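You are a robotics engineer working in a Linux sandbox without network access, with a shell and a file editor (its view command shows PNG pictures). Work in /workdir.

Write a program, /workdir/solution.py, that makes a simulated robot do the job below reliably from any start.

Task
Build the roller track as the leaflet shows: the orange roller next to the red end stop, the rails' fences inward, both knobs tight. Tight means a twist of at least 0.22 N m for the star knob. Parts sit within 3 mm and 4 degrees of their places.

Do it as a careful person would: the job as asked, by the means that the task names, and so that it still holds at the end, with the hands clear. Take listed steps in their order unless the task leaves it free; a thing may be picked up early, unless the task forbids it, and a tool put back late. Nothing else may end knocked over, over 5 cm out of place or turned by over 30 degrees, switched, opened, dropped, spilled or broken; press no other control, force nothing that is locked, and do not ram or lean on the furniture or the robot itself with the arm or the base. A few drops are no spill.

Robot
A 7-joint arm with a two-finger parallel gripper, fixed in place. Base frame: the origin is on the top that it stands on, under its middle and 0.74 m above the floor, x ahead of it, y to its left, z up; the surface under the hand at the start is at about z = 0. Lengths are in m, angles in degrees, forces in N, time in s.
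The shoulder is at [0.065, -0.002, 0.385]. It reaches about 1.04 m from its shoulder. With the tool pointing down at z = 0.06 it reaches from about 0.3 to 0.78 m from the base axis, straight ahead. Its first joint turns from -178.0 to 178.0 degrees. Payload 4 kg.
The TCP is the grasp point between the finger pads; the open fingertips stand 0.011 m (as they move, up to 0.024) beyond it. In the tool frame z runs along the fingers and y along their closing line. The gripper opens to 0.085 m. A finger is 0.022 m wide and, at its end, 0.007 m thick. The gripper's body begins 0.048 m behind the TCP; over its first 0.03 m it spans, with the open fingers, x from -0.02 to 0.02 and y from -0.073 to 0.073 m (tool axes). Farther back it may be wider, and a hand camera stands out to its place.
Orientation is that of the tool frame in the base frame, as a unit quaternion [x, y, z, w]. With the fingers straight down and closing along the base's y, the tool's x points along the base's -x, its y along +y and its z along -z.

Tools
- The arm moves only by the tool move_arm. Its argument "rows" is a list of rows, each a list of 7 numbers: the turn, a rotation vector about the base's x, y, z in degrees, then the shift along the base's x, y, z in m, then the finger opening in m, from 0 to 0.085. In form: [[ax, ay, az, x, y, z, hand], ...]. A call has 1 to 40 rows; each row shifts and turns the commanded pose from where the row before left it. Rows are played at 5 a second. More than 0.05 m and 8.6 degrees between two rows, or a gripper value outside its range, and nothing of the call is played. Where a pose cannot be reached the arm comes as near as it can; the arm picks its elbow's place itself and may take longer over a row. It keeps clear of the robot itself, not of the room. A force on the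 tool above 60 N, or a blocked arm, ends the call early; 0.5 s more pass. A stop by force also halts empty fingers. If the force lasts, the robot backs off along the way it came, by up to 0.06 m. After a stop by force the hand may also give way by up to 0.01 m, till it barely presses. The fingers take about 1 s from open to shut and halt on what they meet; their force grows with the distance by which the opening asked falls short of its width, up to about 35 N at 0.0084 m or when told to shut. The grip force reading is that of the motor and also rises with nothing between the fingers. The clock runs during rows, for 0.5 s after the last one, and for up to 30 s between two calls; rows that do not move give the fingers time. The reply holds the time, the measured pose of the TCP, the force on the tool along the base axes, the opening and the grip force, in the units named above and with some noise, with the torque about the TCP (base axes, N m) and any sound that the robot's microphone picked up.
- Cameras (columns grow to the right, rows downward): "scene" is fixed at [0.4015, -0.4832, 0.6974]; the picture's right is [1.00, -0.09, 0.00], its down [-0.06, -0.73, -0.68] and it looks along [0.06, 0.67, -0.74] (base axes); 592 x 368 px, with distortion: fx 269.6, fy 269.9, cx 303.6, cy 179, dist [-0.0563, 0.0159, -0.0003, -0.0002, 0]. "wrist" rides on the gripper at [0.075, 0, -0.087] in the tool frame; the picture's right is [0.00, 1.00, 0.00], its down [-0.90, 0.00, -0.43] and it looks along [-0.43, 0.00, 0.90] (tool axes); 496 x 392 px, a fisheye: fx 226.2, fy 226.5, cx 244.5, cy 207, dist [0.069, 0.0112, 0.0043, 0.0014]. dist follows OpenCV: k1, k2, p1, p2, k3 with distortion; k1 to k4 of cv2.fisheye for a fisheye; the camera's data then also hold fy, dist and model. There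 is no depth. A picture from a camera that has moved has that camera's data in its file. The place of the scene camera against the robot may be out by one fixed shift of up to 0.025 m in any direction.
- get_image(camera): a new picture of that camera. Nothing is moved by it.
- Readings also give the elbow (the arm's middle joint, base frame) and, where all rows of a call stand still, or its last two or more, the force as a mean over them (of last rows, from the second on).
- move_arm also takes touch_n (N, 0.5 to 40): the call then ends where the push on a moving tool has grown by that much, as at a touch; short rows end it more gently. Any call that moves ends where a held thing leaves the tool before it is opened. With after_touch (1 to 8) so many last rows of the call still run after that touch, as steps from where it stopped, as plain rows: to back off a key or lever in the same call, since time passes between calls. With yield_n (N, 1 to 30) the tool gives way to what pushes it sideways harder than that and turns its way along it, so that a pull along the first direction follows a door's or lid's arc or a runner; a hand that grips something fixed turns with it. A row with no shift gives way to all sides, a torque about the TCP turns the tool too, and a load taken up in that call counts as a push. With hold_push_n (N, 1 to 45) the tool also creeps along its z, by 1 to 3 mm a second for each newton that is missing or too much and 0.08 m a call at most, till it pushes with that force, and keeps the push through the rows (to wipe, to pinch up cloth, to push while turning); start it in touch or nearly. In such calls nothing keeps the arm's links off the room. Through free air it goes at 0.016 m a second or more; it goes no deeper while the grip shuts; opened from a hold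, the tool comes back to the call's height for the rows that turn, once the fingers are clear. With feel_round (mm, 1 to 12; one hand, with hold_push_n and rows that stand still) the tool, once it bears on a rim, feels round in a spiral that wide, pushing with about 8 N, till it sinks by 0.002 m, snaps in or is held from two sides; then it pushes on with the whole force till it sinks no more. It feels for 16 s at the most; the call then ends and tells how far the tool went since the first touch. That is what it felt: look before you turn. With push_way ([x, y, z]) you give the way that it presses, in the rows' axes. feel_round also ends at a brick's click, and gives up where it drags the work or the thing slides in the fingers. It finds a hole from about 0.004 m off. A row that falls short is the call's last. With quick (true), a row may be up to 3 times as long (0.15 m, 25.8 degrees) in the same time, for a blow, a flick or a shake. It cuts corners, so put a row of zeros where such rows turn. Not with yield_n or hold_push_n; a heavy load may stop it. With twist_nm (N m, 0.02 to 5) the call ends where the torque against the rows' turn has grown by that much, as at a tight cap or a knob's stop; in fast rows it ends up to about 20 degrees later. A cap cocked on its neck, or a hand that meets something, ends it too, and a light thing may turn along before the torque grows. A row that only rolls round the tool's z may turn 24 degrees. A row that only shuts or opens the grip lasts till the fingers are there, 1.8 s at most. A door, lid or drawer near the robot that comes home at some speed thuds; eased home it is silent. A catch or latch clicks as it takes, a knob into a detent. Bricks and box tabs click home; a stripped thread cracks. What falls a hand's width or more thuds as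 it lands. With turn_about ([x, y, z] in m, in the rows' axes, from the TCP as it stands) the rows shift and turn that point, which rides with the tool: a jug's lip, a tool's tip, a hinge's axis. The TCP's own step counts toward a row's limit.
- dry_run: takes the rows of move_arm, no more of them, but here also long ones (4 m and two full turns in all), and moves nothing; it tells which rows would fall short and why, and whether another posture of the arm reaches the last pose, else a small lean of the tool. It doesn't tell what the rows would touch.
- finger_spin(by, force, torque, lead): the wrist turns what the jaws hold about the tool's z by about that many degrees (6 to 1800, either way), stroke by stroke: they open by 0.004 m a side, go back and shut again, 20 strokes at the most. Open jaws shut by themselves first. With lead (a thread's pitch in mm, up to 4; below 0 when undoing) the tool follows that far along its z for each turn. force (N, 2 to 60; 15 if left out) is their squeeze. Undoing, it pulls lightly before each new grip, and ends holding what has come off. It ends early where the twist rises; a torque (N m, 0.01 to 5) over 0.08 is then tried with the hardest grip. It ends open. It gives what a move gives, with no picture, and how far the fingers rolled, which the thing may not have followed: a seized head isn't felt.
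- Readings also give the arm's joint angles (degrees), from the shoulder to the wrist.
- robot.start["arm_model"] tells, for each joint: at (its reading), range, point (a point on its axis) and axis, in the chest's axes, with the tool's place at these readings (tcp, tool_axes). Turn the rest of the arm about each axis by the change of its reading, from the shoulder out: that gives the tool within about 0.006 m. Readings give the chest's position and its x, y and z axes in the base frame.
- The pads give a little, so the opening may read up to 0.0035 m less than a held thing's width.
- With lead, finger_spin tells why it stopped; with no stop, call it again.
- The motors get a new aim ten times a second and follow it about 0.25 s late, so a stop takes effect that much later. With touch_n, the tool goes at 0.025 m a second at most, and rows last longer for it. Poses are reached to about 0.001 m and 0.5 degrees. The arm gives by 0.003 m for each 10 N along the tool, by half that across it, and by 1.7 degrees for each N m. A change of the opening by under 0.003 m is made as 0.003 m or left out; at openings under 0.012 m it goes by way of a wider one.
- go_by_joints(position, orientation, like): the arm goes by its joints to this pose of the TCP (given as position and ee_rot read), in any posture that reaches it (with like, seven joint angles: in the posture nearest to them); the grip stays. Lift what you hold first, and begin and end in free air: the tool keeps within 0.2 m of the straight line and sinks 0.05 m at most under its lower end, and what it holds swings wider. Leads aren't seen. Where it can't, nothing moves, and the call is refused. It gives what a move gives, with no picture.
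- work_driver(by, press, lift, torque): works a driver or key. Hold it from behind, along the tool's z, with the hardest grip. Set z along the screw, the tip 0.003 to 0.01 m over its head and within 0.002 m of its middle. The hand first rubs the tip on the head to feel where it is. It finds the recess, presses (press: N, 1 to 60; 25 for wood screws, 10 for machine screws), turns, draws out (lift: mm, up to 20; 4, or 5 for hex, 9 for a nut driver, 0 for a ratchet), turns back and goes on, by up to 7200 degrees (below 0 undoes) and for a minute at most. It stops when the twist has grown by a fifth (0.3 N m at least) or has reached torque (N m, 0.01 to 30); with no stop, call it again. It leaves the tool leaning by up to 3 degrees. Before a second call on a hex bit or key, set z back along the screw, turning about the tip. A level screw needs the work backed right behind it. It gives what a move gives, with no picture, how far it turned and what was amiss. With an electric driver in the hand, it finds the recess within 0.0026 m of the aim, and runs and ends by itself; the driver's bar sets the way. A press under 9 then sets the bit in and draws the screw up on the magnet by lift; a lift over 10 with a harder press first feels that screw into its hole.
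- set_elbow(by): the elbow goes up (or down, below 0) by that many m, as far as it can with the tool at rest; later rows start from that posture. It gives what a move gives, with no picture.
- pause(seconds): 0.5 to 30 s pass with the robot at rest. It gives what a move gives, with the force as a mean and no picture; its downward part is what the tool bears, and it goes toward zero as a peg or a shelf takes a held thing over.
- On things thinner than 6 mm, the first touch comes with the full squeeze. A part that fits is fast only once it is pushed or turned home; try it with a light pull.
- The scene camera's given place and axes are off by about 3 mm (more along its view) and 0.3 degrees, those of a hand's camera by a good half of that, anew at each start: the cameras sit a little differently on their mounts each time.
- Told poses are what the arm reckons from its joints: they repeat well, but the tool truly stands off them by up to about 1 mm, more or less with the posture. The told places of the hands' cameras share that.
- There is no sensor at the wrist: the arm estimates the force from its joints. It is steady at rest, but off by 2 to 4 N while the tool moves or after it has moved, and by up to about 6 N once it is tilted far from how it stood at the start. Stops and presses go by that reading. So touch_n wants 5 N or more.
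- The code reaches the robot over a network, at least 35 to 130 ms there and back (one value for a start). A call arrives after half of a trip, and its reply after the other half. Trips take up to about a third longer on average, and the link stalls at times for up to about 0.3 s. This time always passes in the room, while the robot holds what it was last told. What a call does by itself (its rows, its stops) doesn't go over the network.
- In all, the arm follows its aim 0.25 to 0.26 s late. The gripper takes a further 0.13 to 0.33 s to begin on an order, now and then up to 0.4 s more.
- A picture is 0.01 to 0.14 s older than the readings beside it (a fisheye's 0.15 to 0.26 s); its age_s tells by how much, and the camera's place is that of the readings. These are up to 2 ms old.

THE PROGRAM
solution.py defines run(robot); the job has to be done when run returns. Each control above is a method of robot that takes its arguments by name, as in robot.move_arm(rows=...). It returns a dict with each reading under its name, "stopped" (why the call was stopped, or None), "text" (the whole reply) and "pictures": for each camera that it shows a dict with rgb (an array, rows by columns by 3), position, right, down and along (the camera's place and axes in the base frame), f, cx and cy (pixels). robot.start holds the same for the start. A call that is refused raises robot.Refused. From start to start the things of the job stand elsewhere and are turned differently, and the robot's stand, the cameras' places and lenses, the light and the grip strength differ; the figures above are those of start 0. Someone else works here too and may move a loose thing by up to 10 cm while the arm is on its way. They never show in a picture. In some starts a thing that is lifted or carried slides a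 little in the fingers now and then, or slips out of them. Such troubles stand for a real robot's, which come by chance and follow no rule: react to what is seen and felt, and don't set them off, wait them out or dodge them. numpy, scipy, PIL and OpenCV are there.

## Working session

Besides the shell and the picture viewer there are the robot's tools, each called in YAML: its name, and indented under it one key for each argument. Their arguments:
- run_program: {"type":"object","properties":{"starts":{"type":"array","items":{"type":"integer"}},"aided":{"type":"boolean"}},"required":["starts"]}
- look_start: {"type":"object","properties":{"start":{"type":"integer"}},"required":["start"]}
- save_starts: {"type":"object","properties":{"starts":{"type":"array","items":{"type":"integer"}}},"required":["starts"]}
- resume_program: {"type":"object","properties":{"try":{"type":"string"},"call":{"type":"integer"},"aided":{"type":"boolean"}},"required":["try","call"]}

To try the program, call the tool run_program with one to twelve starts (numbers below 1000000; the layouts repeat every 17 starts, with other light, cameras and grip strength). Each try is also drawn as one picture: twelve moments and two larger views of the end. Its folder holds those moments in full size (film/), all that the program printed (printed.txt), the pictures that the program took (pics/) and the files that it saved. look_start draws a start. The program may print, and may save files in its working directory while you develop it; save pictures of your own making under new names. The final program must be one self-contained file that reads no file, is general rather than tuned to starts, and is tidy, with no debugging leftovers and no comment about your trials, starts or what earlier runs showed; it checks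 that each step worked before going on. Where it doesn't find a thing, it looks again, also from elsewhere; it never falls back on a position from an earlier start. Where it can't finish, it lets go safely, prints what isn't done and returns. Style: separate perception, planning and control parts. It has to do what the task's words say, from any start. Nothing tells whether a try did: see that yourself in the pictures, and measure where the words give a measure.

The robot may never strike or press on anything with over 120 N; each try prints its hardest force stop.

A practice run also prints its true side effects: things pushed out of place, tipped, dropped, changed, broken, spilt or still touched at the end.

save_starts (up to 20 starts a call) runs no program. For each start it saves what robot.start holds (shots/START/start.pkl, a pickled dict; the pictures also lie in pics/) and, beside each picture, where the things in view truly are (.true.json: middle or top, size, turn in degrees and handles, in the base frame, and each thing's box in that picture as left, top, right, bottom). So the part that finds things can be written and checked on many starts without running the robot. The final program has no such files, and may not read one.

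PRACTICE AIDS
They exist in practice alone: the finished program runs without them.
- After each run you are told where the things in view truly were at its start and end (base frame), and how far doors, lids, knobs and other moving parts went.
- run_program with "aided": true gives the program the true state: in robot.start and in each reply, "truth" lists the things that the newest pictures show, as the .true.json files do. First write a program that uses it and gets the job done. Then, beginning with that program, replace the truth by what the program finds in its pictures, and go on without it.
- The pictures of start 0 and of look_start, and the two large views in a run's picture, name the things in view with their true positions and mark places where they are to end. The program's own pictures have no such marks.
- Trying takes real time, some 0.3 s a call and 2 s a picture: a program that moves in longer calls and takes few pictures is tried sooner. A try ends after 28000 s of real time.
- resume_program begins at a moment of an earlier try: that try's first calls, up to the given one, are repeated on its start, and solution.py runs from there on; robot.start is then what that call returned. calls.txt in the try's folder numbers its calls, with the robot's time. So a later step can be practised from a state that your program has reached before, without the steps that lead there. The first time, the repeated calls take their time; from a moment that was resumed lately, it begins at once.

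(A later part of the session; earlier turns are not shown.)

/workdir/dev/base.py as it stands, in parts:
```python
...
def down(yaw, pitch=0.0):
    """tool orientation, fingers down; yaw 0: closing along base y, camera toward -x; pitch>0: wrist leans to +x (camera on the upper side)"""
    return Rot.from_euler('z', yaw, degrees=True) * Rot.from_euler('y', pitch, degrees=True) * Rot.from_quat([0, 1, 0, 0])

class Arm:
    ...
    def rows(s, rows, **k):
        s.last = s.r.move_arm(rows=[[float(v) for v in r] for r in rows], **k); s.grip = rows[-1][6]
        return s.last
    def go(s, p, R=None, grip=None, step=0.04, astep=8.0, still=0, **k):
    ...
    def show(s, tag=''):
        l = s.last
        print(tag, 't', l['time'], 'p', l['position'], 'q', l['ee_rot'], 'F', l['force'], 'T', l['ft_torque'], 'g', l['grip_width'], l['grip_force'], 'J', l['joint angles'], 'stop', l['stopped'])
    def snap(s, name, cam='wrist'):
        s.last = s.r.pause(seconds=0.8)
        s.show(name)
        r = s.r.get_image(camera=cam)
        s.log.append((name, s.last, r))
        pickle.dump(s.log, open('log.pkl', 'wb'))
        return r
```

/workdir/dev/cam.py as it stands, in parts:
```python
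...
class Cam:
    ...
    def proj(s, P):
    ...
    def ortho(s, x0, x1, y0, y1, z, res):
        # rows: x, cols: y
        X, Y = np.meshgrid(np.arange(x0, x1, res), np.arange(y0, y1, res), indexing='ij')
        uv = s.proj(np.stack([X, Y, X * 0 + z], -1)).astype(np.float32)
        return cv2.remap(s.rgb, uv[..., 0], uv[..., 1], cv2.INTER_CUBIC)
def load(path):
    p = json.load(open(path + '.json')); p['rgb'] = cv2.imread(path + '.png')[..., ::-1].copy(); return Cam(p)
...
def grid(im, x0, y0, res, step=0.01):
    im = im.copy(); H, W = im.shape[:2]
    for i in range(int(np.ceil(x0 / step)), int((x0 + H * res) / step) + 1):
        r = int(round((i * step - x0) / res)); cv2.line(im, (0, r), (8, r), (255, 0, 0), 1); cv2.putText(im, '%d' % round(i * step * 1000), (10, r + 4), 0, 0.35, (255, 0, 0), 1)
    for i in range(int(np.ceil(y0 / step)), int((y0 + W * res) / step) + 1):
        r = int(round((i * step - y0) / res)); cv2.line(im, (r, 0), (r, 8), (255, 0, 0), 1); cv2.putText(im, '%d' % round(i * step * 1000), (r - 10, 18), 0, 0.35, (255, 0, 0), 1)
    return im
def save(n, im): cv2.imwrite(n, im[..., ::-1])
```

run_program:
  starts: [0]

```text
start 0: the program ran to its end; ended at 103 s after 85 calls; force stops 0; side effects: none; picture: runs/003_start0/film.png
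truly, at the start (base frame, m): steel roller middle [0.33, 0.637, 0.019], turned -90.0 degrees; steel roller middle [0.33, 0.413, 0.019], turned -90.0 degrees; steel roller middle [0.33, 0.525, 0.019], turned -90.0 degrees; steel roller middle [0.33, 0.469, 0.019], turned -90.0 degrees; brake roller middle [0.33, 0.581, 0.019], turned -90.0 degrees; guide rail middle [0.282, -0.014, 0.013], turned -3.0 degrees; guide rail middle [0.39, -0.123, 0.013], turned 0.0 degrees; star knob middle [0.414, -0.284, 0.02], turned 42.0 degrees; star knob middle [0.331, -0.224, 0.02], turned -117.0 degrees; track frame middle [0.33, 0.2, 0.039], turned -90.0 degrees
truly, at the end (base frame, m): steel roller middle [0.33, 0.637, 0.019], turned -90.0 degrees; steel roller middle [0.33, 0.413, 0.019], turned -90.0 degrees; steel roller middle [0.33, 0.525, 0.019], turned -90.0 degrees; steel roller middle [0.33, 0.469, 0.019], turned -90.0 degrees; brake roller middle [0.33, 0.581, 0.019], turned -90.0 degrees; guide rail middle [0.282, -0.014, 0.013], turned -3.0 degrees; guide rail middle [0.39, -0.123, 0.013], turned 0.0 degrees; star knob middle [0.414, -0.284, 0.02], turned 42.0 degrees; star knob middle [0.331, -0.224, 0.02], turned -117.0 degrees; track frame middle [0.33, 0.2, 0.039], turned -90.0 degrees; leaflet middle [0.636, 0.245, 0.133], turned -86.0 degrees
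0 J [4.4, 41.6, 36.1, 105.6, -9.1, 66.2, 35.4] stop None
hand1 t 84.2 p [0.4195, -0.2404, 0.3495] q [1.0, 0.001, -0.004, -0.003] F [1.3, 1.7, 0.2] T [-0.28, 0.19, -0.04] g 0.0853 0.0 J [-8.2, 22.2, 36.5, 93.4, -13.8, 69.5, 47.8] stop None
hand2 t 88.7 p [0.4196, -0.2407, 0.3491] q [0.708, -0.707, 0.002, 0.0] F [0.8, 1.2, 0.9] T [-0.13, 0.1, -0.03] g 0.0853 0.0 J [6.7, 27.7, 61.0, 94.7, -25.2, 72.4, -30.6] stop None
hand3 t 91.4 p [0.4201, -0.2398, 0.3503] q [-0.705, 0.71, 0.001, -0.004] F [0.0, 1.6, -0.4] T [-0.24, -0.05, -0.03] g 0.0317 0.0 J [6.8, 28.1, 61.1, 94.1, -25.0, 73.2, -31.5] stop None
g32 t 92.9 p [0.4201, -0.2398, 0.3503] q [-0.705, 0.71, 0.001, -0.004] F [0.2, 1.7, -0.3] T [-0.26, -0.03, -0.03] g 0.0317 0.0 J [6.8, 28.1, 61.1, 94.1, -25.0, 73.2, -31.5] stop None
hand4 t 97.5 p [0.4203, -0.2398, 0.3502] q [1.0, 0.002, -0.003, 0.0] F [1.1, -0.4, -1.2] T [-0.04, 0.15, 0.02] g 0.0 28.1 J [-7.1, 22.1, 37.7, 93.6, -14.1, 69.3, 48.0] stop None
g0 t 99.0 p [0.4203, -0.2398, 0.3502] q [1.0, 0.002, -0.002, 0.0] F [1.0, -0.5, -1.1] T [-0.02, 0.14, 0.02] g 0.0 28.2 J [-7.1, 22.1, 37.7, 93.6, -14.1, 69.3, 48.0] stop None
0.3 {'stopped': None, 'text': 'every row is in reach', 'every row is in reach': '', 'pictures': {}}
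0.28 {'stopped': None, 'text': 'every row is in reach', 'every row is in reach': '', 'pictures': {}}
0.25 {'stopped': None, 'text': 'would fall short: row 2 (row 2: joint 4 at its end (1 is at the shoulder); short by 0.063 m and 0.0 degrees; no clear posture reaches the last pose from here; it does with the tool turned by [-15.0, 0.0, 0.0] degrees about the base axes)', 'would fall short': 'row 2 (row 2: joint 4 at its end (1 is at the shoulder); short by 0.063 m and 0.0 degrees; no clear posture reaches the last pose from here; it does with the tool turned by [-15.0, 0.0, 0.0] degrees about the base axes)', 'pictures': {}}
0.2 {'stopped': None, 'text': 'would fall short: row 2 (row 2: joint 4 at its end (1 is at the shoulder); short by 0.132 m and 0.0 degrees; no clear posture reaches the last pose from here; it does with the tool turned by [-11.0, 11.0, 0.0] degrees about the base axes)', 'would fall short': 'row 2 (row 2: joint 4 at its end (1 is at the shoulder); short by 0.132 m and 0.0 degrees; no clear posture reaches the last pose from here; it does with the tool turned by [-11.0, 11.0, 0.0] degrees about the base axes)', 'pictures': {}}
{'stopped': None, 'text': 'every row is in reach', 'every row is in reach': '', 'pictures': {}}
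```

```bash
cd /workdir; grep -a ' t ' runs/003_start0/printed.txt | cut -c1-200; ls runs/003_start0/pics | grep png | tr '\n' ' '; python3 - <<'EOF'
import pickle,cv2,numpy as np
L=pickle.load(open('runs/003_start0/log.pkl','rb'))
ims=[r['pictures']['scene']['rgb'][40:300,170:450] for n,l,r in L if n.startswith('hand')]
cv2.imwrite('m1.png',cv2.resize(np.hstack(ims),None,fx=1.7,fy=1.7,interpolation=cv2.INTER_CUBIC)[...,::-1])
ims=[]
for n,l,r in L:
    if 'wrist' in r['pictures']:
        i=r['pictures']['wrist']['rgb'].copy(); cv2.putText(i,n,(3,14),0,0.6,(0,255,0),1); ims.append(i)
ims=ims[:20]
cv2.imwrite('m2.png',cv2.resize(np.vstack([np.hstack(ims[r:r+5]) for r in range(0,20,5)]),None,fx=.8,fy=.8,interpolation=cv2.INTER_AREA)[...,::-1])
EOF
```

```text
a t 4.3 p [0.33, 0.2494, 0.2504] q [0.706, 0.708, -0.001, -0.002] F [-1.0, 2.0, 0.1] T [-0.29, -0.17, -0.01] g 0.0853 0.1 J [52.8, 20.0, 13.4, 114.9, -6.7, 45.9, 54.6] stop None
b t 8.8 p [0.3001, 0.2003, 0.1999] q [1.0, 0.001, 0.0, 0.002] F [0.3, -0.1, -0.9] T [-0.01, 0.13, 0.13] g 0.0853 0.1 J [66.5, 23.0, 34.4, 128.7, -22.8, 34.2, -14.9] stop None
c t 11.4 p [0.3603, 0.2002, 0.1299] q [1.0, -0.003, -0.001, 0.0] F [-1.2, 0.4, 0.0] T [-0.08, -0.31, 0.0] g 0.0853 0.1 J [51.5, 36.5, 25.0, 123.3, -33.8, 27.0, -0.4] stop None
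d t 14.2 p [0.3597, 0.2805, 0.1105] q [1.0, 0.001, -0.001, 0.0] F [0.7, 1.9, -0.2] T [-0.37, 0.04, -0.01] g 0.0853 0.1 J [60.2, 42.6, 25.1, 114.3, -34.5, 30.6, -10.5] stop None
e t 17.2 p [0.3597, 0.1196, 0.1298] q [1.0, 0.001, -0.001, 0.0] F [-0.4, 0.5, 0.5] T [-0.16, -0.01, 0.01] g 0.0853 0.1 J [37.2, 33.8, 21.2, 130.1, -33.6, 21.4, 12.6] stop None
f t 19.8 p [0.4204, 0.2001, 0.1099] q [1.0, 0.001, 0.004, 0.001] F [-1.0, 0.6, -0.1] T [-0.18, -0.29, 0.03] g 0.0853 0.0 J [45.5, 42.4, 23.7, 114.3, -32.9, 29.5, 1.9] stop None
g t 24.2 p [0.4299, 0.2203, 0.1103] q [0.707, 0.707, -0.002, 0.001] F [0.6, -1.1, -0.2] T [0.16, 0.11, -0.05] g 0.0853 0.2 J [32.3, 42.2, 2.3, 109.5, -2.6, 28.6, 61.6] stop None
h t 26.9 p [0.3303, 0.2201, 0.12] q [0.708, 0.707, 0.0, -0.001] F [0.1, 1.7, -1.5] T [-0.2, -0.11, -0.04] g 0.0853 0.1 J [40.1, 35.6, 1.8, 125.2, -3.6, 19.2, 54.7] stop None
i t 29.6 p [0.2401, 0.2502, 0.1094] q [0.708, 0.706, 0.001, 0.0] F [0.5, 2.3, -0.9] T [-0.34, 0.06, -0.02] g 0.0853 0.0 J [55.9, 35.5, 2.6, 133.0, -7.4, 11.5, 43.3] stop None
j t 33.9 p [0.2995, 0.2402, 0.121] q [0.087, 0.996, 0.001, 0.002] F [-0.5, 0.5, 0.5] T [-0.11, 0.03, -0.07] g 0.0853 0.0 J [33.8, 36.4, -15.2, 126.6, 27.3, 20.0, 98.0] stop None
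k t 43.1 p [0.3303, 0.2401, 0.1404] q [0.71, -0.704, 0.0, -0.001] F [-0.3, 0.9, -3.4] T [-0.1, -0.08, -0.09] g 0.0853 0.1 J [76.1, 41.9, 50.2, 123.6, -53.4, 39.8, -78.0] stop None
l t 45.8 p [0.4, 0.2398, 0.0997] q [0.707, -0.707, -0.001, 0.001] F [0.1, 2.2, -1.3] T [-0.38, 0.06, 0.05] g 0.0853 0.1 J [65.7, 50.9, 46.5, 113.8, -57.3, 42.1, -72.8] stop None
m t 50.2 p [0.3305, 0.4501, 0.0997] q [1.0, -0.003, 0.0, 0.001] F [-0.2, 1.3, 0.3] T [-0.16, -0.08, 0.01] g 0.0853 0.1 J [76.0, 53.3, 29.2, 90.6, -33.4, 45.1, -32.8] stop None
n t 54.6 p [0.3301, 0.5004, 0.0807] q [0.706, 0.708, -0.001, -0.002] F [0.7, 1.2, 0.4] T [-0.17, 0.17, -0.08] g 0.0853 0.1 J [64.8, 56.5, 6.3, 79.8, -7.8, 44.2, 34.4] stop None
o t 62.2 p [0.3602, -0.0613, 0.1487] q [1.0, 0.002, 0.002, 0.002] F [0.3, 0.0, -0.5] T [-0.08, 0.03, -0.06] g 0.0853 0.0 J [4.2, 29.3, 20.9, 132.7, -27.8, 21.8, 40.6] stop None
p t 65.0 p [0.3599, -0.0994, 0.0704] q [1.0, 0.003, -0.001, -0.002] F [0.6, 1.4, -1.0] T [-0.14, 0.09, -0.01] g 0.0853 0.1 J [-15.0, 42.9, 5.1, 131.8, -32.9, 6.7, 51.7] stop None
q t 69.4 p [0.3898, -0.1407, 0.0704] q [-0.706, 0.708, 0.001, 0.001] F [0.7, 2.2, -1.0] T [-0.31, 0.05, 0.03] g 0.0853 0.1 J [-1.4, 47.5, 30.7, 124.6, -62.4, 25.2, -6.9] stop None
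r t 73.9 p [0.3303, -0.2499, 0.0703] q [1.0, -0.002, 0.002, 0.002] F [-0.4, 1.4, -1.0] T [-0.24, -0.03, -0.02] g 0.0853 0.2 J [-35.9, 44.4, 9.7, 122.6, -27.4, 14.6, 69.3] stop None
s t 76.7 p [0.3693, -0.2496, 0.0555] q [0.976, 0.002, -0.216, -0.001] F [1.3, 1.8, -0.4] T [-0.38, 0.33, 0.04] g 0.0853 0.0 J [-10.8, 61.0, 31.3, 94.6, -17.7, 52.5, 46.6] stop None
base t 81.1 p [0.3305, -0.1497, 0.2005] q [0.966, 0.0, -0.258, 0.004] F [0.4, 2.1, 0.6] T [-0.36, 0.1, -0.04] g 0.0853 0.0 J [4.4, 41.6, 36.1, 105.6, -9.1, 66.2, 35.4] stop None
hand1 t 84.2 p [0.4195, -0.2404, 0.3495] q [1.0, 0.001, -0.004, -0.003] F [1.3, 1.7, 0.2] T [-0.28, 0.19, -0.04] g 0.0853 0.0 J [-8.2, 22.2, 36.5, 93.4, -13.8, 69.5, 47.8] stop None
hand2 t 88.7 p [0.4196, -0.2407, 0.3491] q [0.708, -0.707, 0.002, 0.0] F [0.8, 1.2, 0.9] T [-0.13, 0.1, -0.03] g 0.0853 0.0 J [6.7, 27.7, 61.0, 94.7, -25.2, 72.4, -30.6] stop None
hand3 t 91.4 p [0.4201, -0.2398, 0.3503] q [-0.705, 0.71, 0.001, -0.004] F [0.0, 1.6, -0.4] T [-0.24, -0.05, -0.03] g 0.0317 0.0 J [6.8, 28.1, 61.1, 94.1, -25.0, 73.2, -31.5] stop None
g32 t 92.9 p [0.4201, -0.2398, 0.3503] q [-0.705, 0.71, 0.001, -0.004] F [0.2, 1.7, -0.3] T [-0.26, -0.03, -0.03] g 0.0317 0.0 J [6.8, 28.1, 61.1, 94.1, -25.0, 73.2, -31.5] stop None
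hand4 t 97.5 p [0.4203, -0.2398, 0.3502] q [1.0, 0.002, -0.003, 0.0] F [1.1, -0.4, -1.2] T [-0.04, 0.15, 0.02] g 0.0 28.1 J [-7.1, 22.1, 37.7, 93.6, -14.1, 69.3, 48.0] stop None
g0 t 99.0 p [0.4203, -0.2398, 0.3502] q [1.0, 0.002, -0.002, 0.0] F [1.0, -0.5, -1.1] T [-0.02, 0.14, 0.02] g 0.0 28.2 J [-7.1, 22.1, 37.7, 93.6, -14.1, 69.3, 48.0] stop None
000_scene.png 000_wrist.png 003_wrist.png 007_wrist.png 010_wrist.png 014_wrist.png 017_wrist.png 021_wrist.png 025_wrist.png 028_wrist.png 032_wrist.png 035_wrist.png 041_wrist.png 044_wrist.png 048_wrist.png 052_wrist.png 057_wrist.png 060_wrist.png 064_wrist.png 068_wrist.png 071_wrist.png 076_wrist.png 079_scene.png 082_scene.png 085_scene.png 087_wrist.png 091_scene.png 093_wrist.png 
```

View /workdir/m1.png

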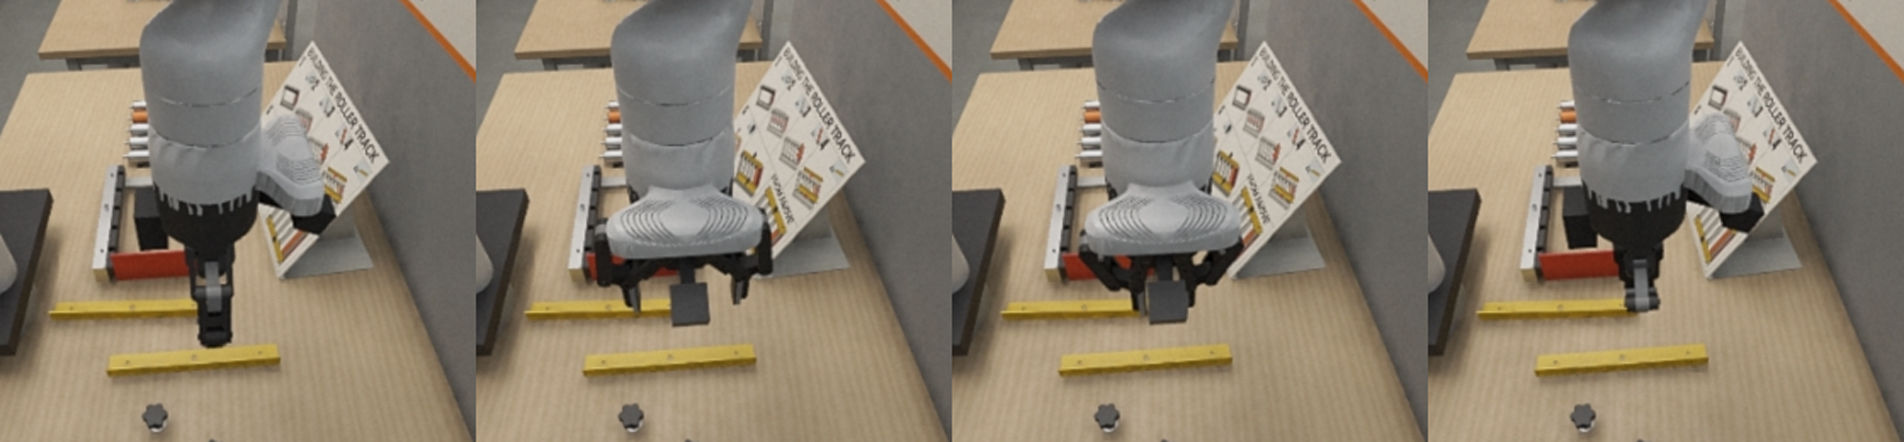

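View /workdir/m2.png

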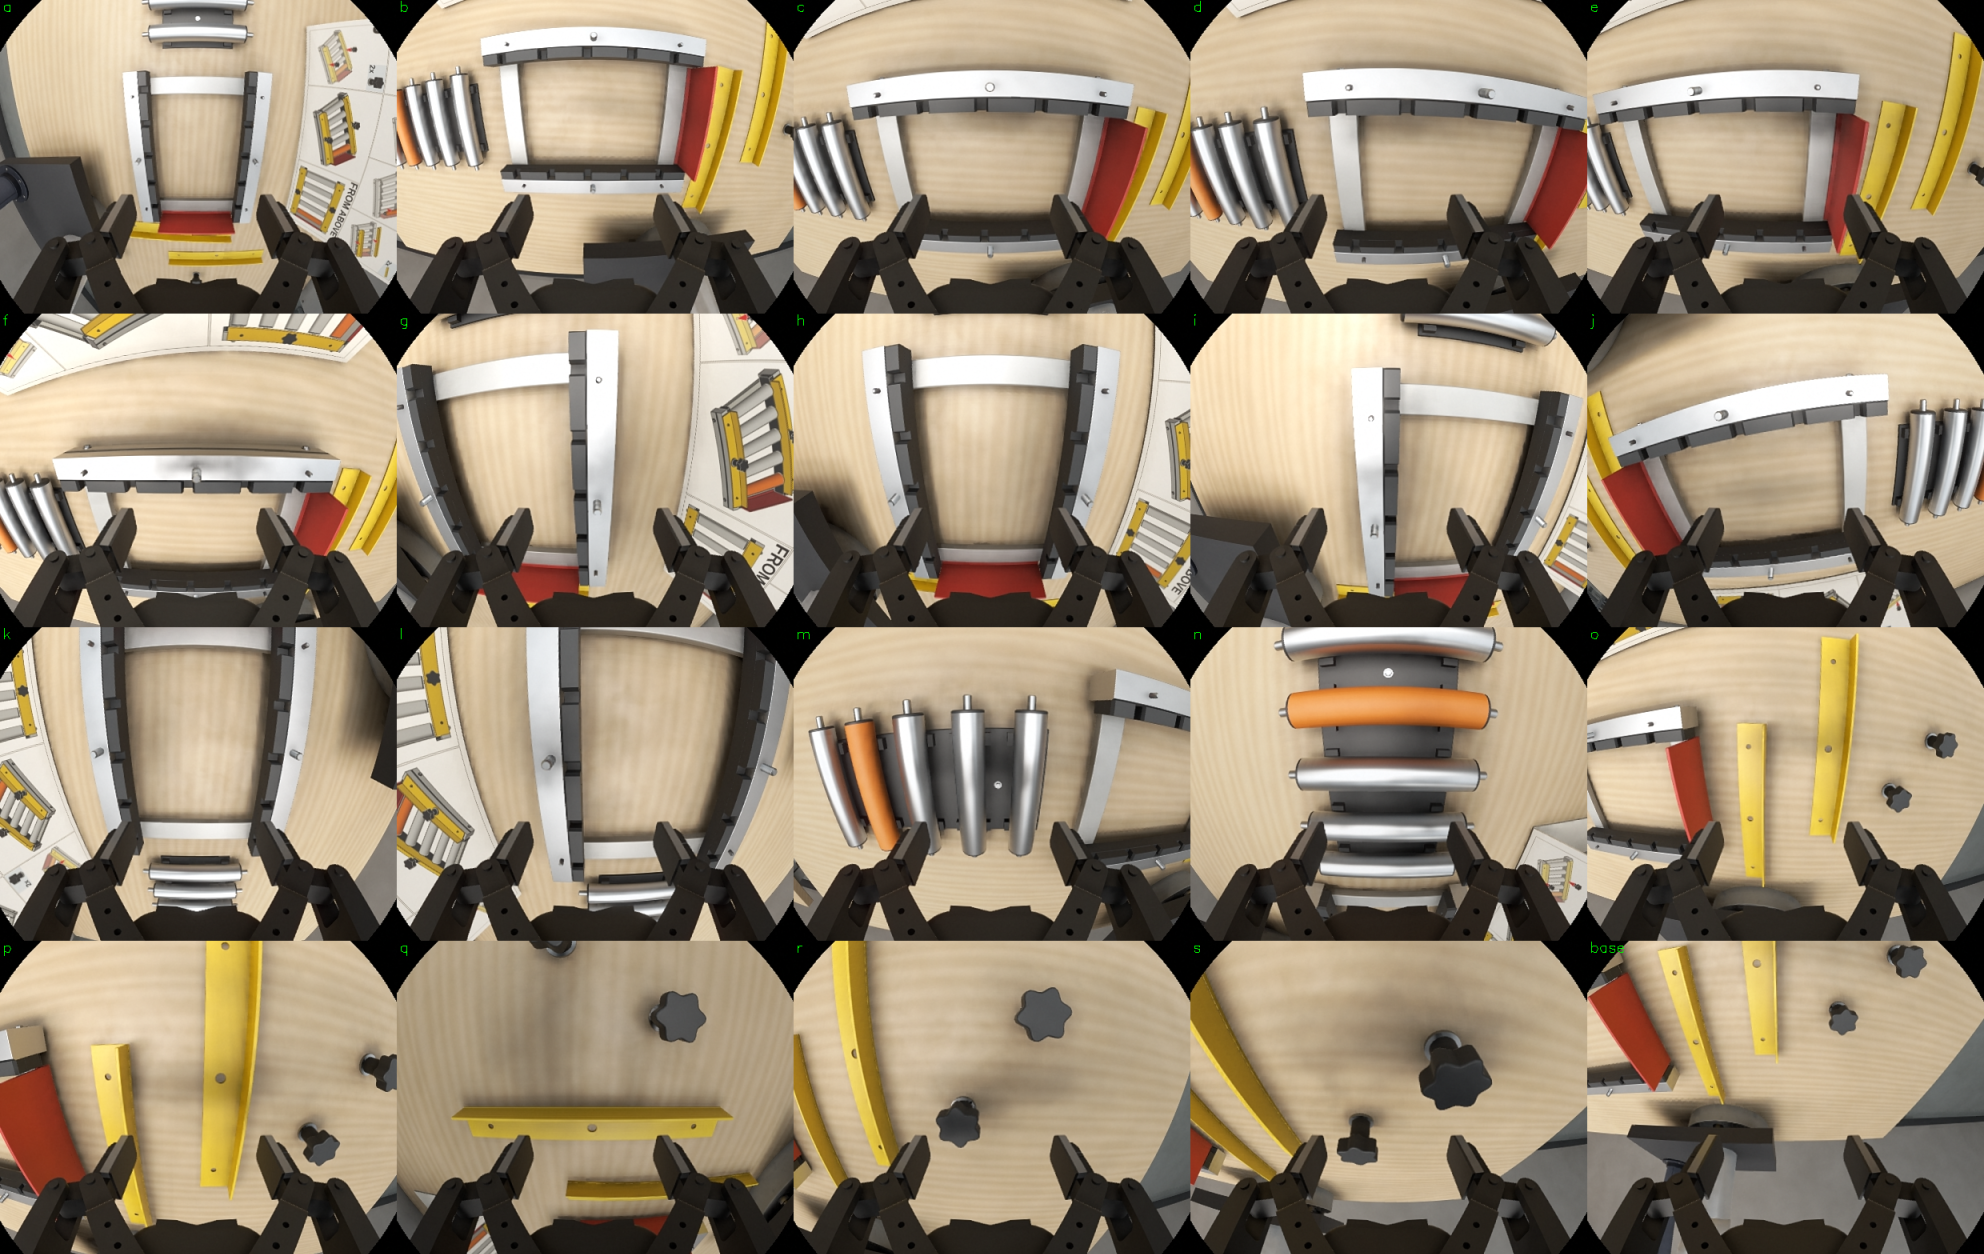

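```bash
cd /workdir; cat > dev/t2.py <<'EOF'
import sys; sys.path.insert(0,'dev')
from cam import *
L=pickle.load(open('runs/003_start0/log.pkl','rb'))
C={n:Cam(list(r['pictures'].values())[0]) for n,l,r in L}
res=0.00018
ims=[grid(C[n].ortho(0.395,0.455,0.04,0.36,0.048,res),0.395-0.33,-0.16,res) for n in 'cfgl']
ims+=[grid(C[n].ortho(0.205,0.265,0.04,0.36,0.048,res),0.205-0.33,-0.16,res) for n in 'j']
save('m1.png',np.vstack(ims))
EOF
python3 dev/t2.py
```

```text
(no output)
```

View /workdir/m1.png

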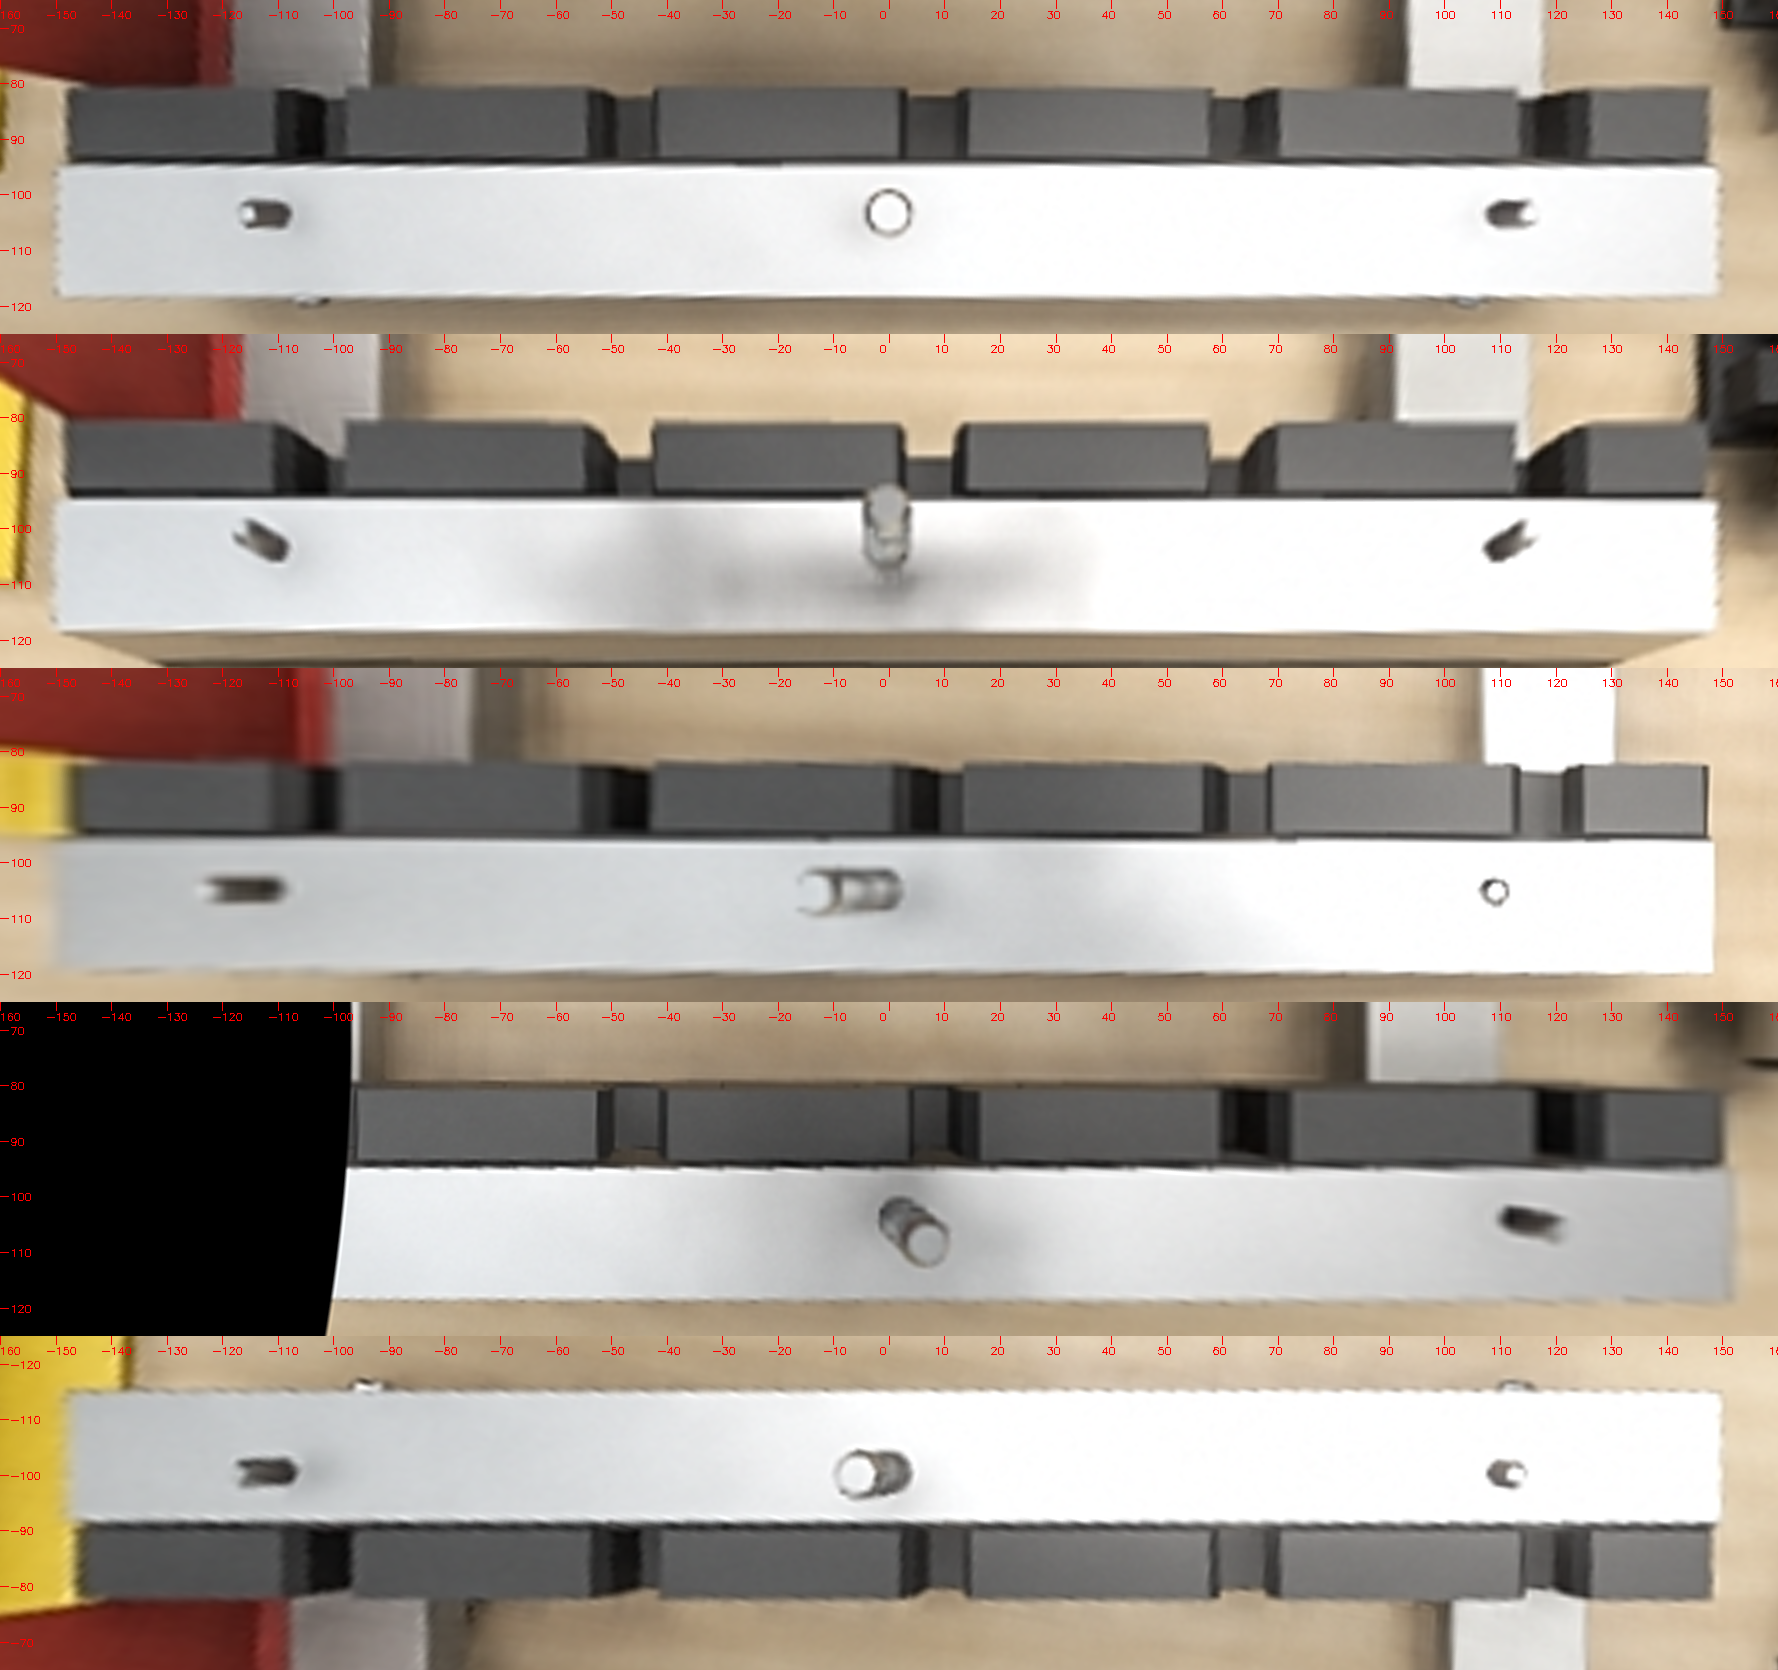

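```bash
cd /workdir; cat > dev/t3.py <<'EOF'
import sys; sys.path.insert(0,'dev')
from cam import *
L=pickle.load(open('runs/003_start0/log.pkl','rb'))
C={n:Cam(list(r['pictures'].values())[0]) for n,l,r in L}
def face(c,o,a,b,na,nb,res):
    A,B=np.meshgrid(np.arange(nb)*res,np.arange(na)*res,indexing='ij')
    P=np.array(o)+B[...,None]*np.array(a)+A[...,None]*np.array(b)
    uv=c.proj(P).astype(np.float32); return cv2.remap(c.rgb,uv[...,0],uv[...,1],cv2.INTER_CUBIC)
def gam(i): return (255*(i/255.)**0.55).astype(np.uint8)
res=0.00018
ims=[]
for n in 'bc':
    ims.append(grid(gam(face(C[n],[0.25+0.0015,0.04,0.065],[0,1,0],[0,0,-1],1778,400,res)),-0.065,-0.16,res))
ims.append(grid(gam(face(C['j'],[0.41+0.0015,0.04,0.065],[0,1,0],[0,0,-1],1778,400,res)),-0.065,-0.16,res))
save('m1.png',np.vstack(ims))
res=0.00015
a=grid(C['n'].ortho(0.225,0.435,0.55,0.61,0.019,res).transpose(1,0,2).copy(),-0.031,-0.105,res)
b=grid(C['m'].ortho(0.225,0.435,0.44,0.50,0.019,res).transpose(1,0,2).copy(),-0.029,-0.105,res)
c=grid(C['p'].ortho(0.32,0.53,-0.153,-0.093,0.003,res).transpose(1,0,2).copy(),-0.03,-0.07,res)
k=[C['r'].rgb[50:140,260:360],C['s'].rgb[100:220,270:390],C['q'].rgb[40:150,300:400],C['p'].rgb[215:295,360:440]]
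k=np.hstack([cv2.resize(gam(i),(350,350),interpolation=cv2.INTER_CUBIC) for i in k])
save('m2.png',np.vstack([a[:,:1400],b[:,:1400],c[:,:1400],k]))
EOF
python3 dev/t3.py
```

```text
(no output)
```

View /workdir/m1.png

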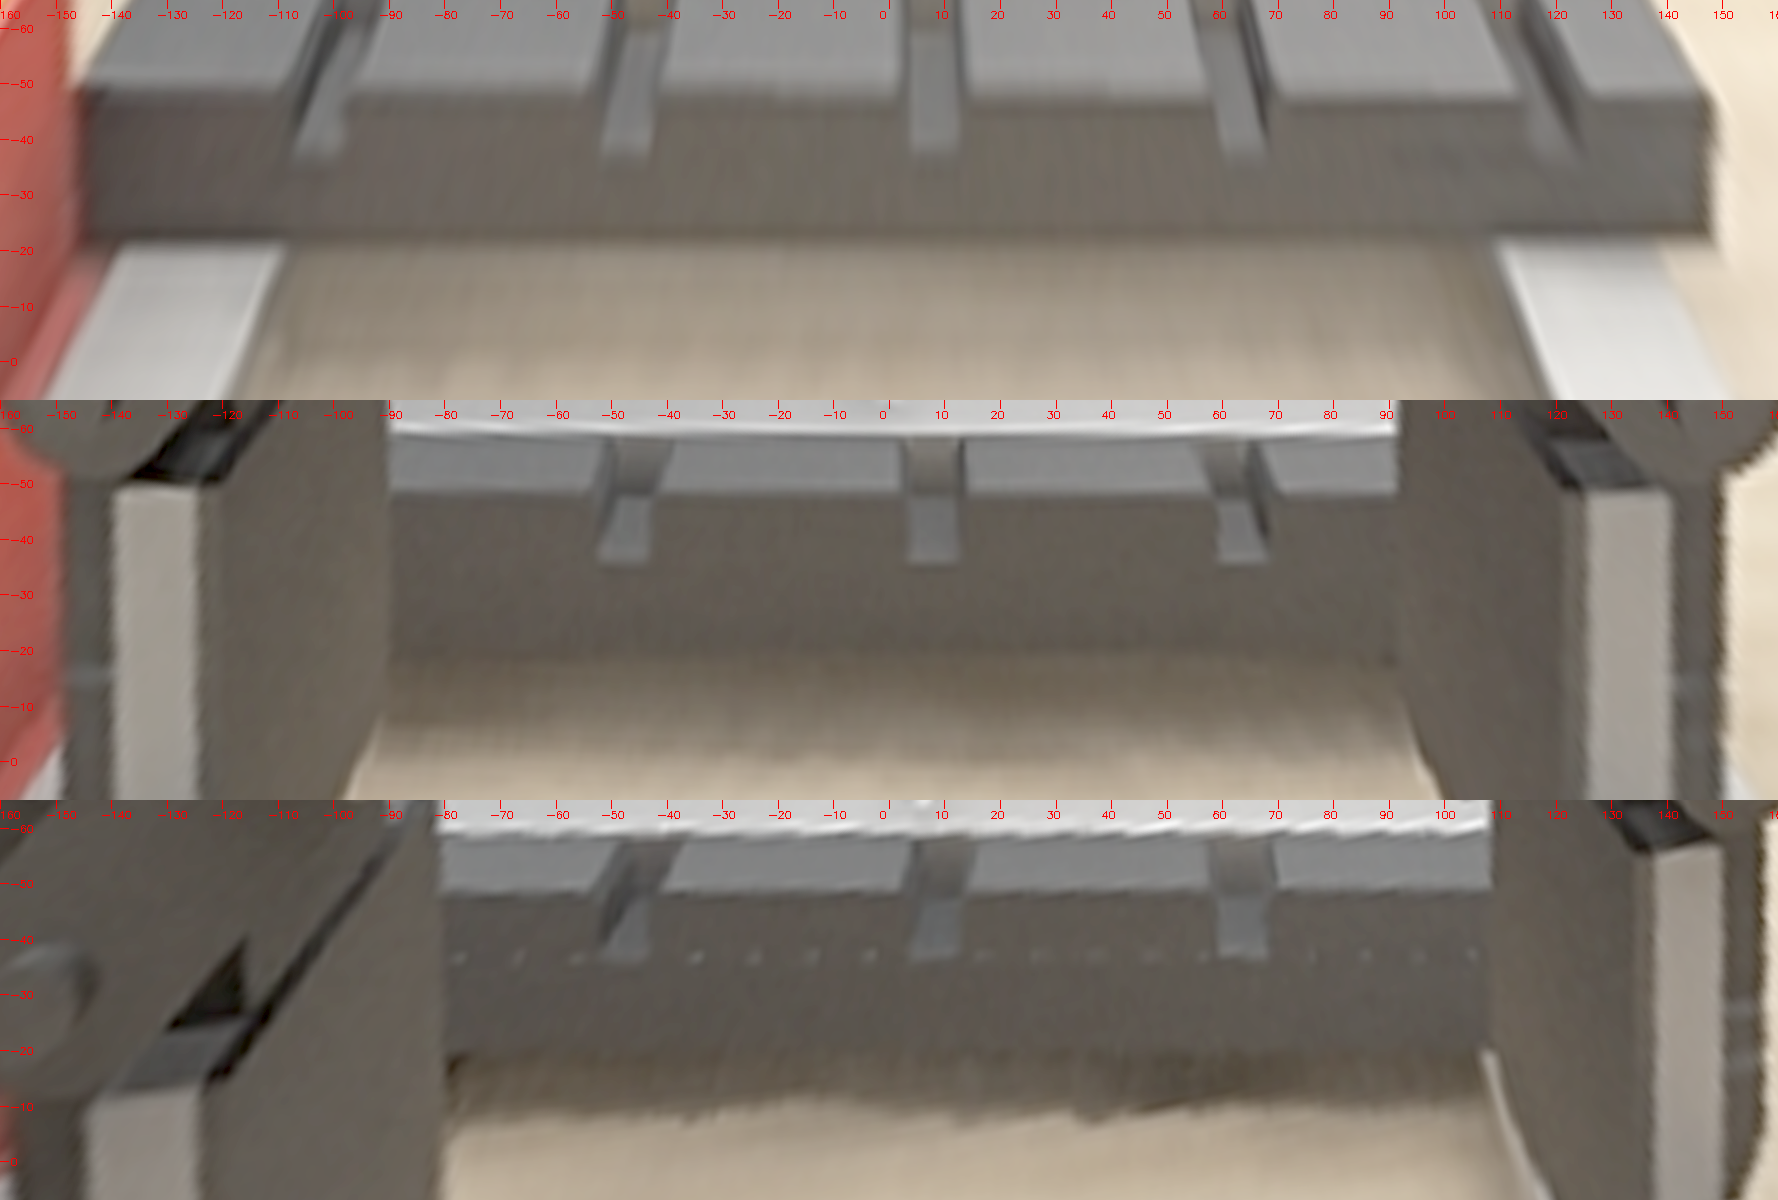

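View /workdir/m2.png

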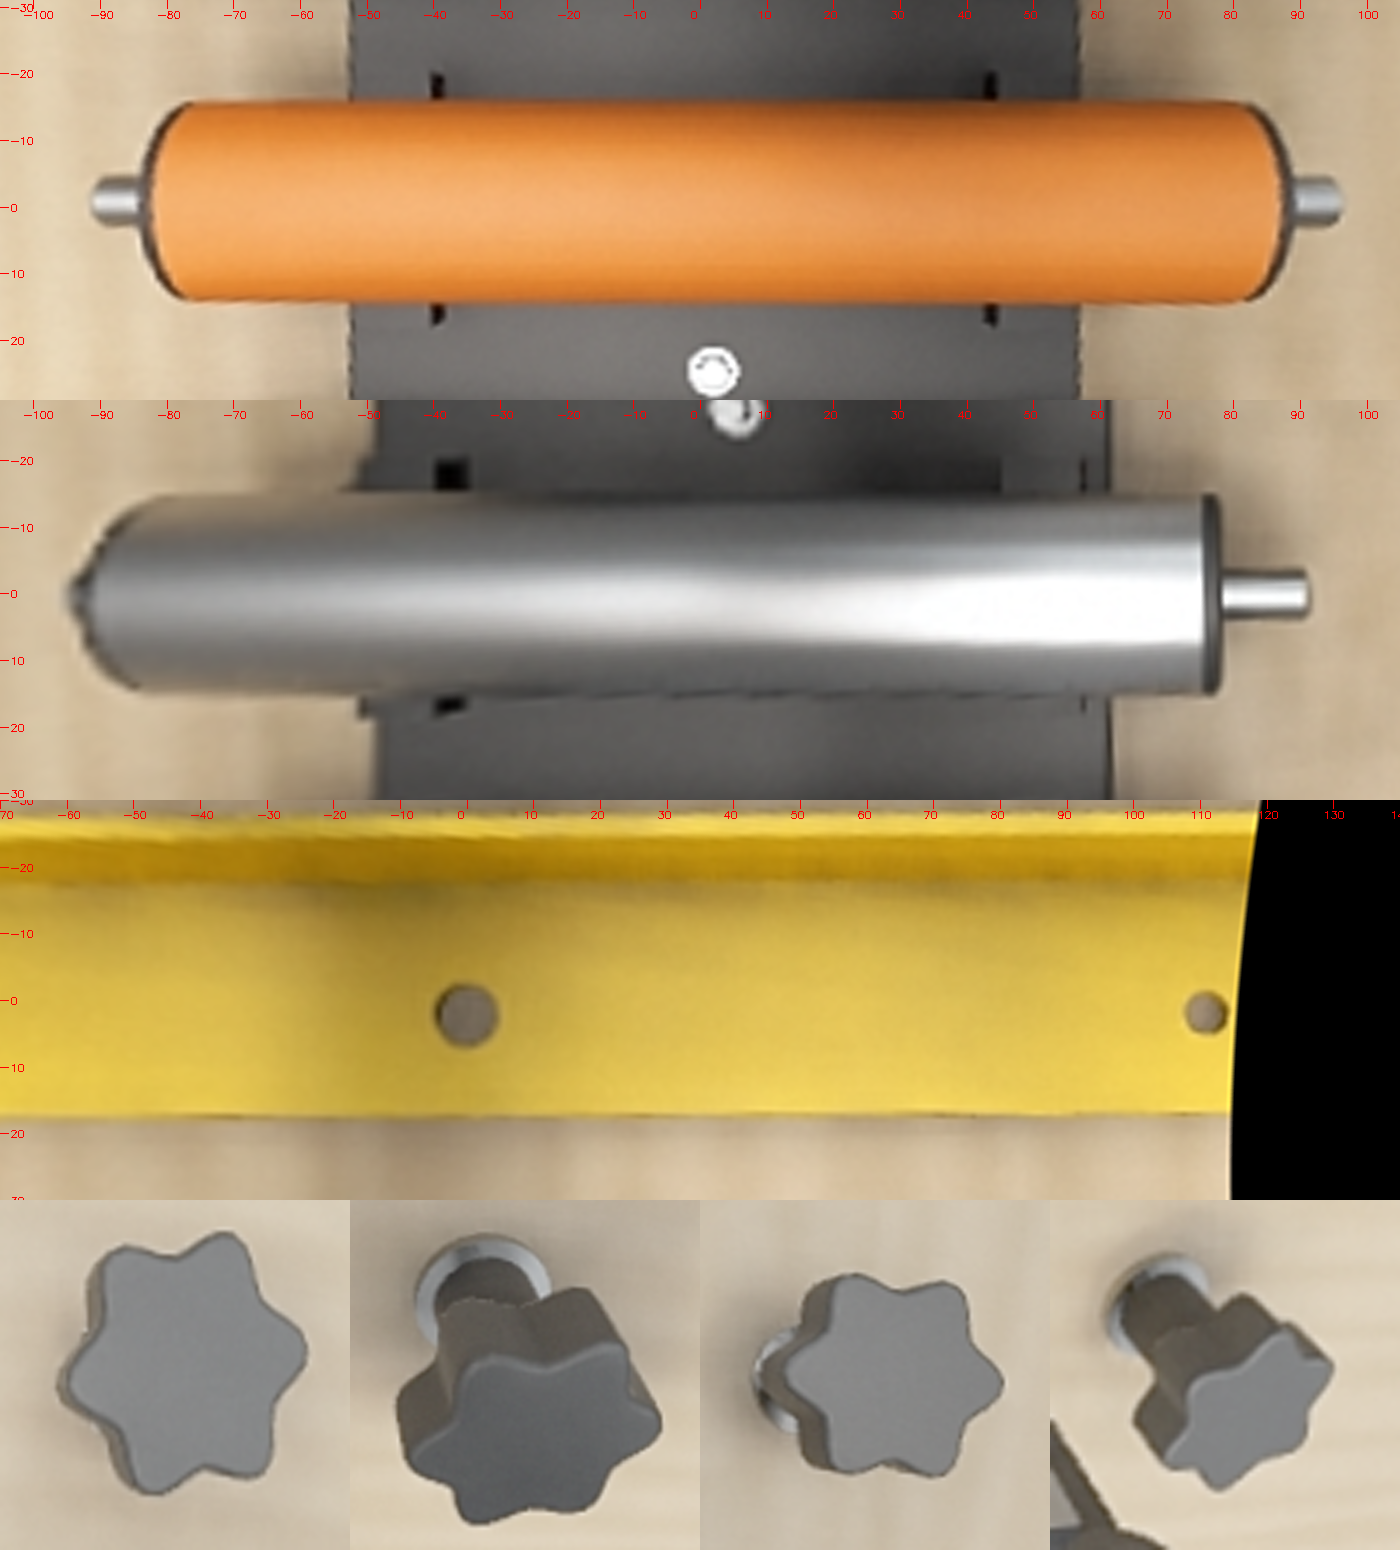

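```bash
cd /workdir; cat dev/base.py > solution.py; cat >> solution.py <<'EOF'

def run(robot):
    a = Arm(robot)
    def err(tag, p, R):
        print(tag, 'dp', np.round((a.p - p) * 1000, 1), 'dr', np.round((a.R * R.inv()).as_rotvec(degrees=True), 2), 't', a.last['time'], 'F', a.last['force'])
    R = down(-180); p = np.array([0.33, 0.413, 0.10])
    a.go([0.33, 0.413, 0.2], down(-90)); a.go(p, R, grip=0.048); err('arrive', p, R)
    for i in range(3):
        a.rows([[0]*6+[a.grip]]); err('zero', p, R)
    for i in range(4):
        a.go(p, R); err('fix', p, R)
    a.last = robot.pause(seconds=0.5); err('pause', p, R)
    for i in range(5):
        a.rows([[0,0,0,0.0003,0,0,a.grip]]); err('x+.3', p, R)
    for i in range(5):
        a.rows([[0,0,0.15,0,0,0,a.grip]]); err('rz+.15', p, R)
    p = np.array([0.33, 0.413, 0.05]); a.go(p, R); err('low', p, R); a.go(p, R); err('low', p, R); a.snap('pre')
    p = np.array([0.33, 0.413, 0.030]); a.go(p, R, touch_n=8); err('low', p, R); a.show()
    a.rows([[0]*6+[0.0]]); a.show('shut'); a.snap('grip')
    a.go([0.33, 0.413, 0.11], R); a.snap('lift')
    p = np.array([0.33, 0.32, 0.085]); a.go([0.33, 0.32, 0.11], R); a.go(p, R); a.go(p, R); err('hover', p, R); a.snap('hover')
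    p = np.array([0.33, 0.32, 0.067]); a.go(p, R); a.go(p, R); err('hover', p, R); a.snap('hover2')
    a.go([0.33, 0.32, 0.045], R, touch_n=6); a.show('down'); print(a.last['text']); a.snap('in')
    a.rows([[0]*6+[0.045]]); a.show('open'); a.go([0.33, 0.32, 0.12], R); a.snap('out')
    # rail 2: centre (0.39,-0.123), fence at y=-0.1405
    a.go([0.39, 0.0, 0.15], R, grip=0.025)
    p = np.array([0.39, -0.1405, 0.06]); a.go([0.39, -0.1405, 0.15], R); a.go(p, R); a.go(p, R); err('rail', p, R); a.snap('rpre')
    p = np.array([0.39, -0.1405, 0.031]); a.go(p, R, touch_n=8); err('rail', p, R); a.show()
    a.rows([[0]*6+[0.0]]); a.show('shut'); a.snap('rgrip')
    a.go([0.39, -0.1405, 0.14], R); a.snap('rlift')
    R = down(-270)
    a.go([0.41, 0.2, 0.14], R); p = np.array([0.33+0.102-0.0205, 0.2, 0.105]); a.go(p, R); a.go(p, R); err('rhover', p, R); a.snap('rhover')
    p[2] = 0.096; a.go(p, R); a.go(p, R); err('rhover', p, R); a.snap('rhover2')
    p[2] = 0.074; a.go(p, R, touch_n=6); a.show('down'); a.snap('rin')
    a.rows([[0]*6+[0.025]]); a.show('open'); p[2] = 0.13; a.go(p, R); a.snap('rout')
    # knob at (0.414,-0.284) yaw 42
    R = down(-180+42-60)
    a.go([0.414, -0.284, 0.14], R, grip=0.05); p = np.array([0.414, -0.284, 0.08]); a.go(p, R); a.go(p, R); a.snap('kpre')
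    p[2] = 0.049; a.go(p, R, touch_n=8); a.show(); a.rows([[0]*6+[0.0]]); a.show('shut'); a.snap('kgrip')
    p[2] = 0.16; a.go(p, R); a.snap('klift')
    R = down(-180); a.go([0.432, 0.2, 0.16], R); p = np.array([0.432, 0.2, 0.12]); a.go(p, R); a.go(p, R); err('khover', p, R); a.snap('khover')
    p[2] = 0.095; a.go(p, R, touch_n=6); a.show('down'); a.snap('kon')
EOF
```

```text
(no output)
```

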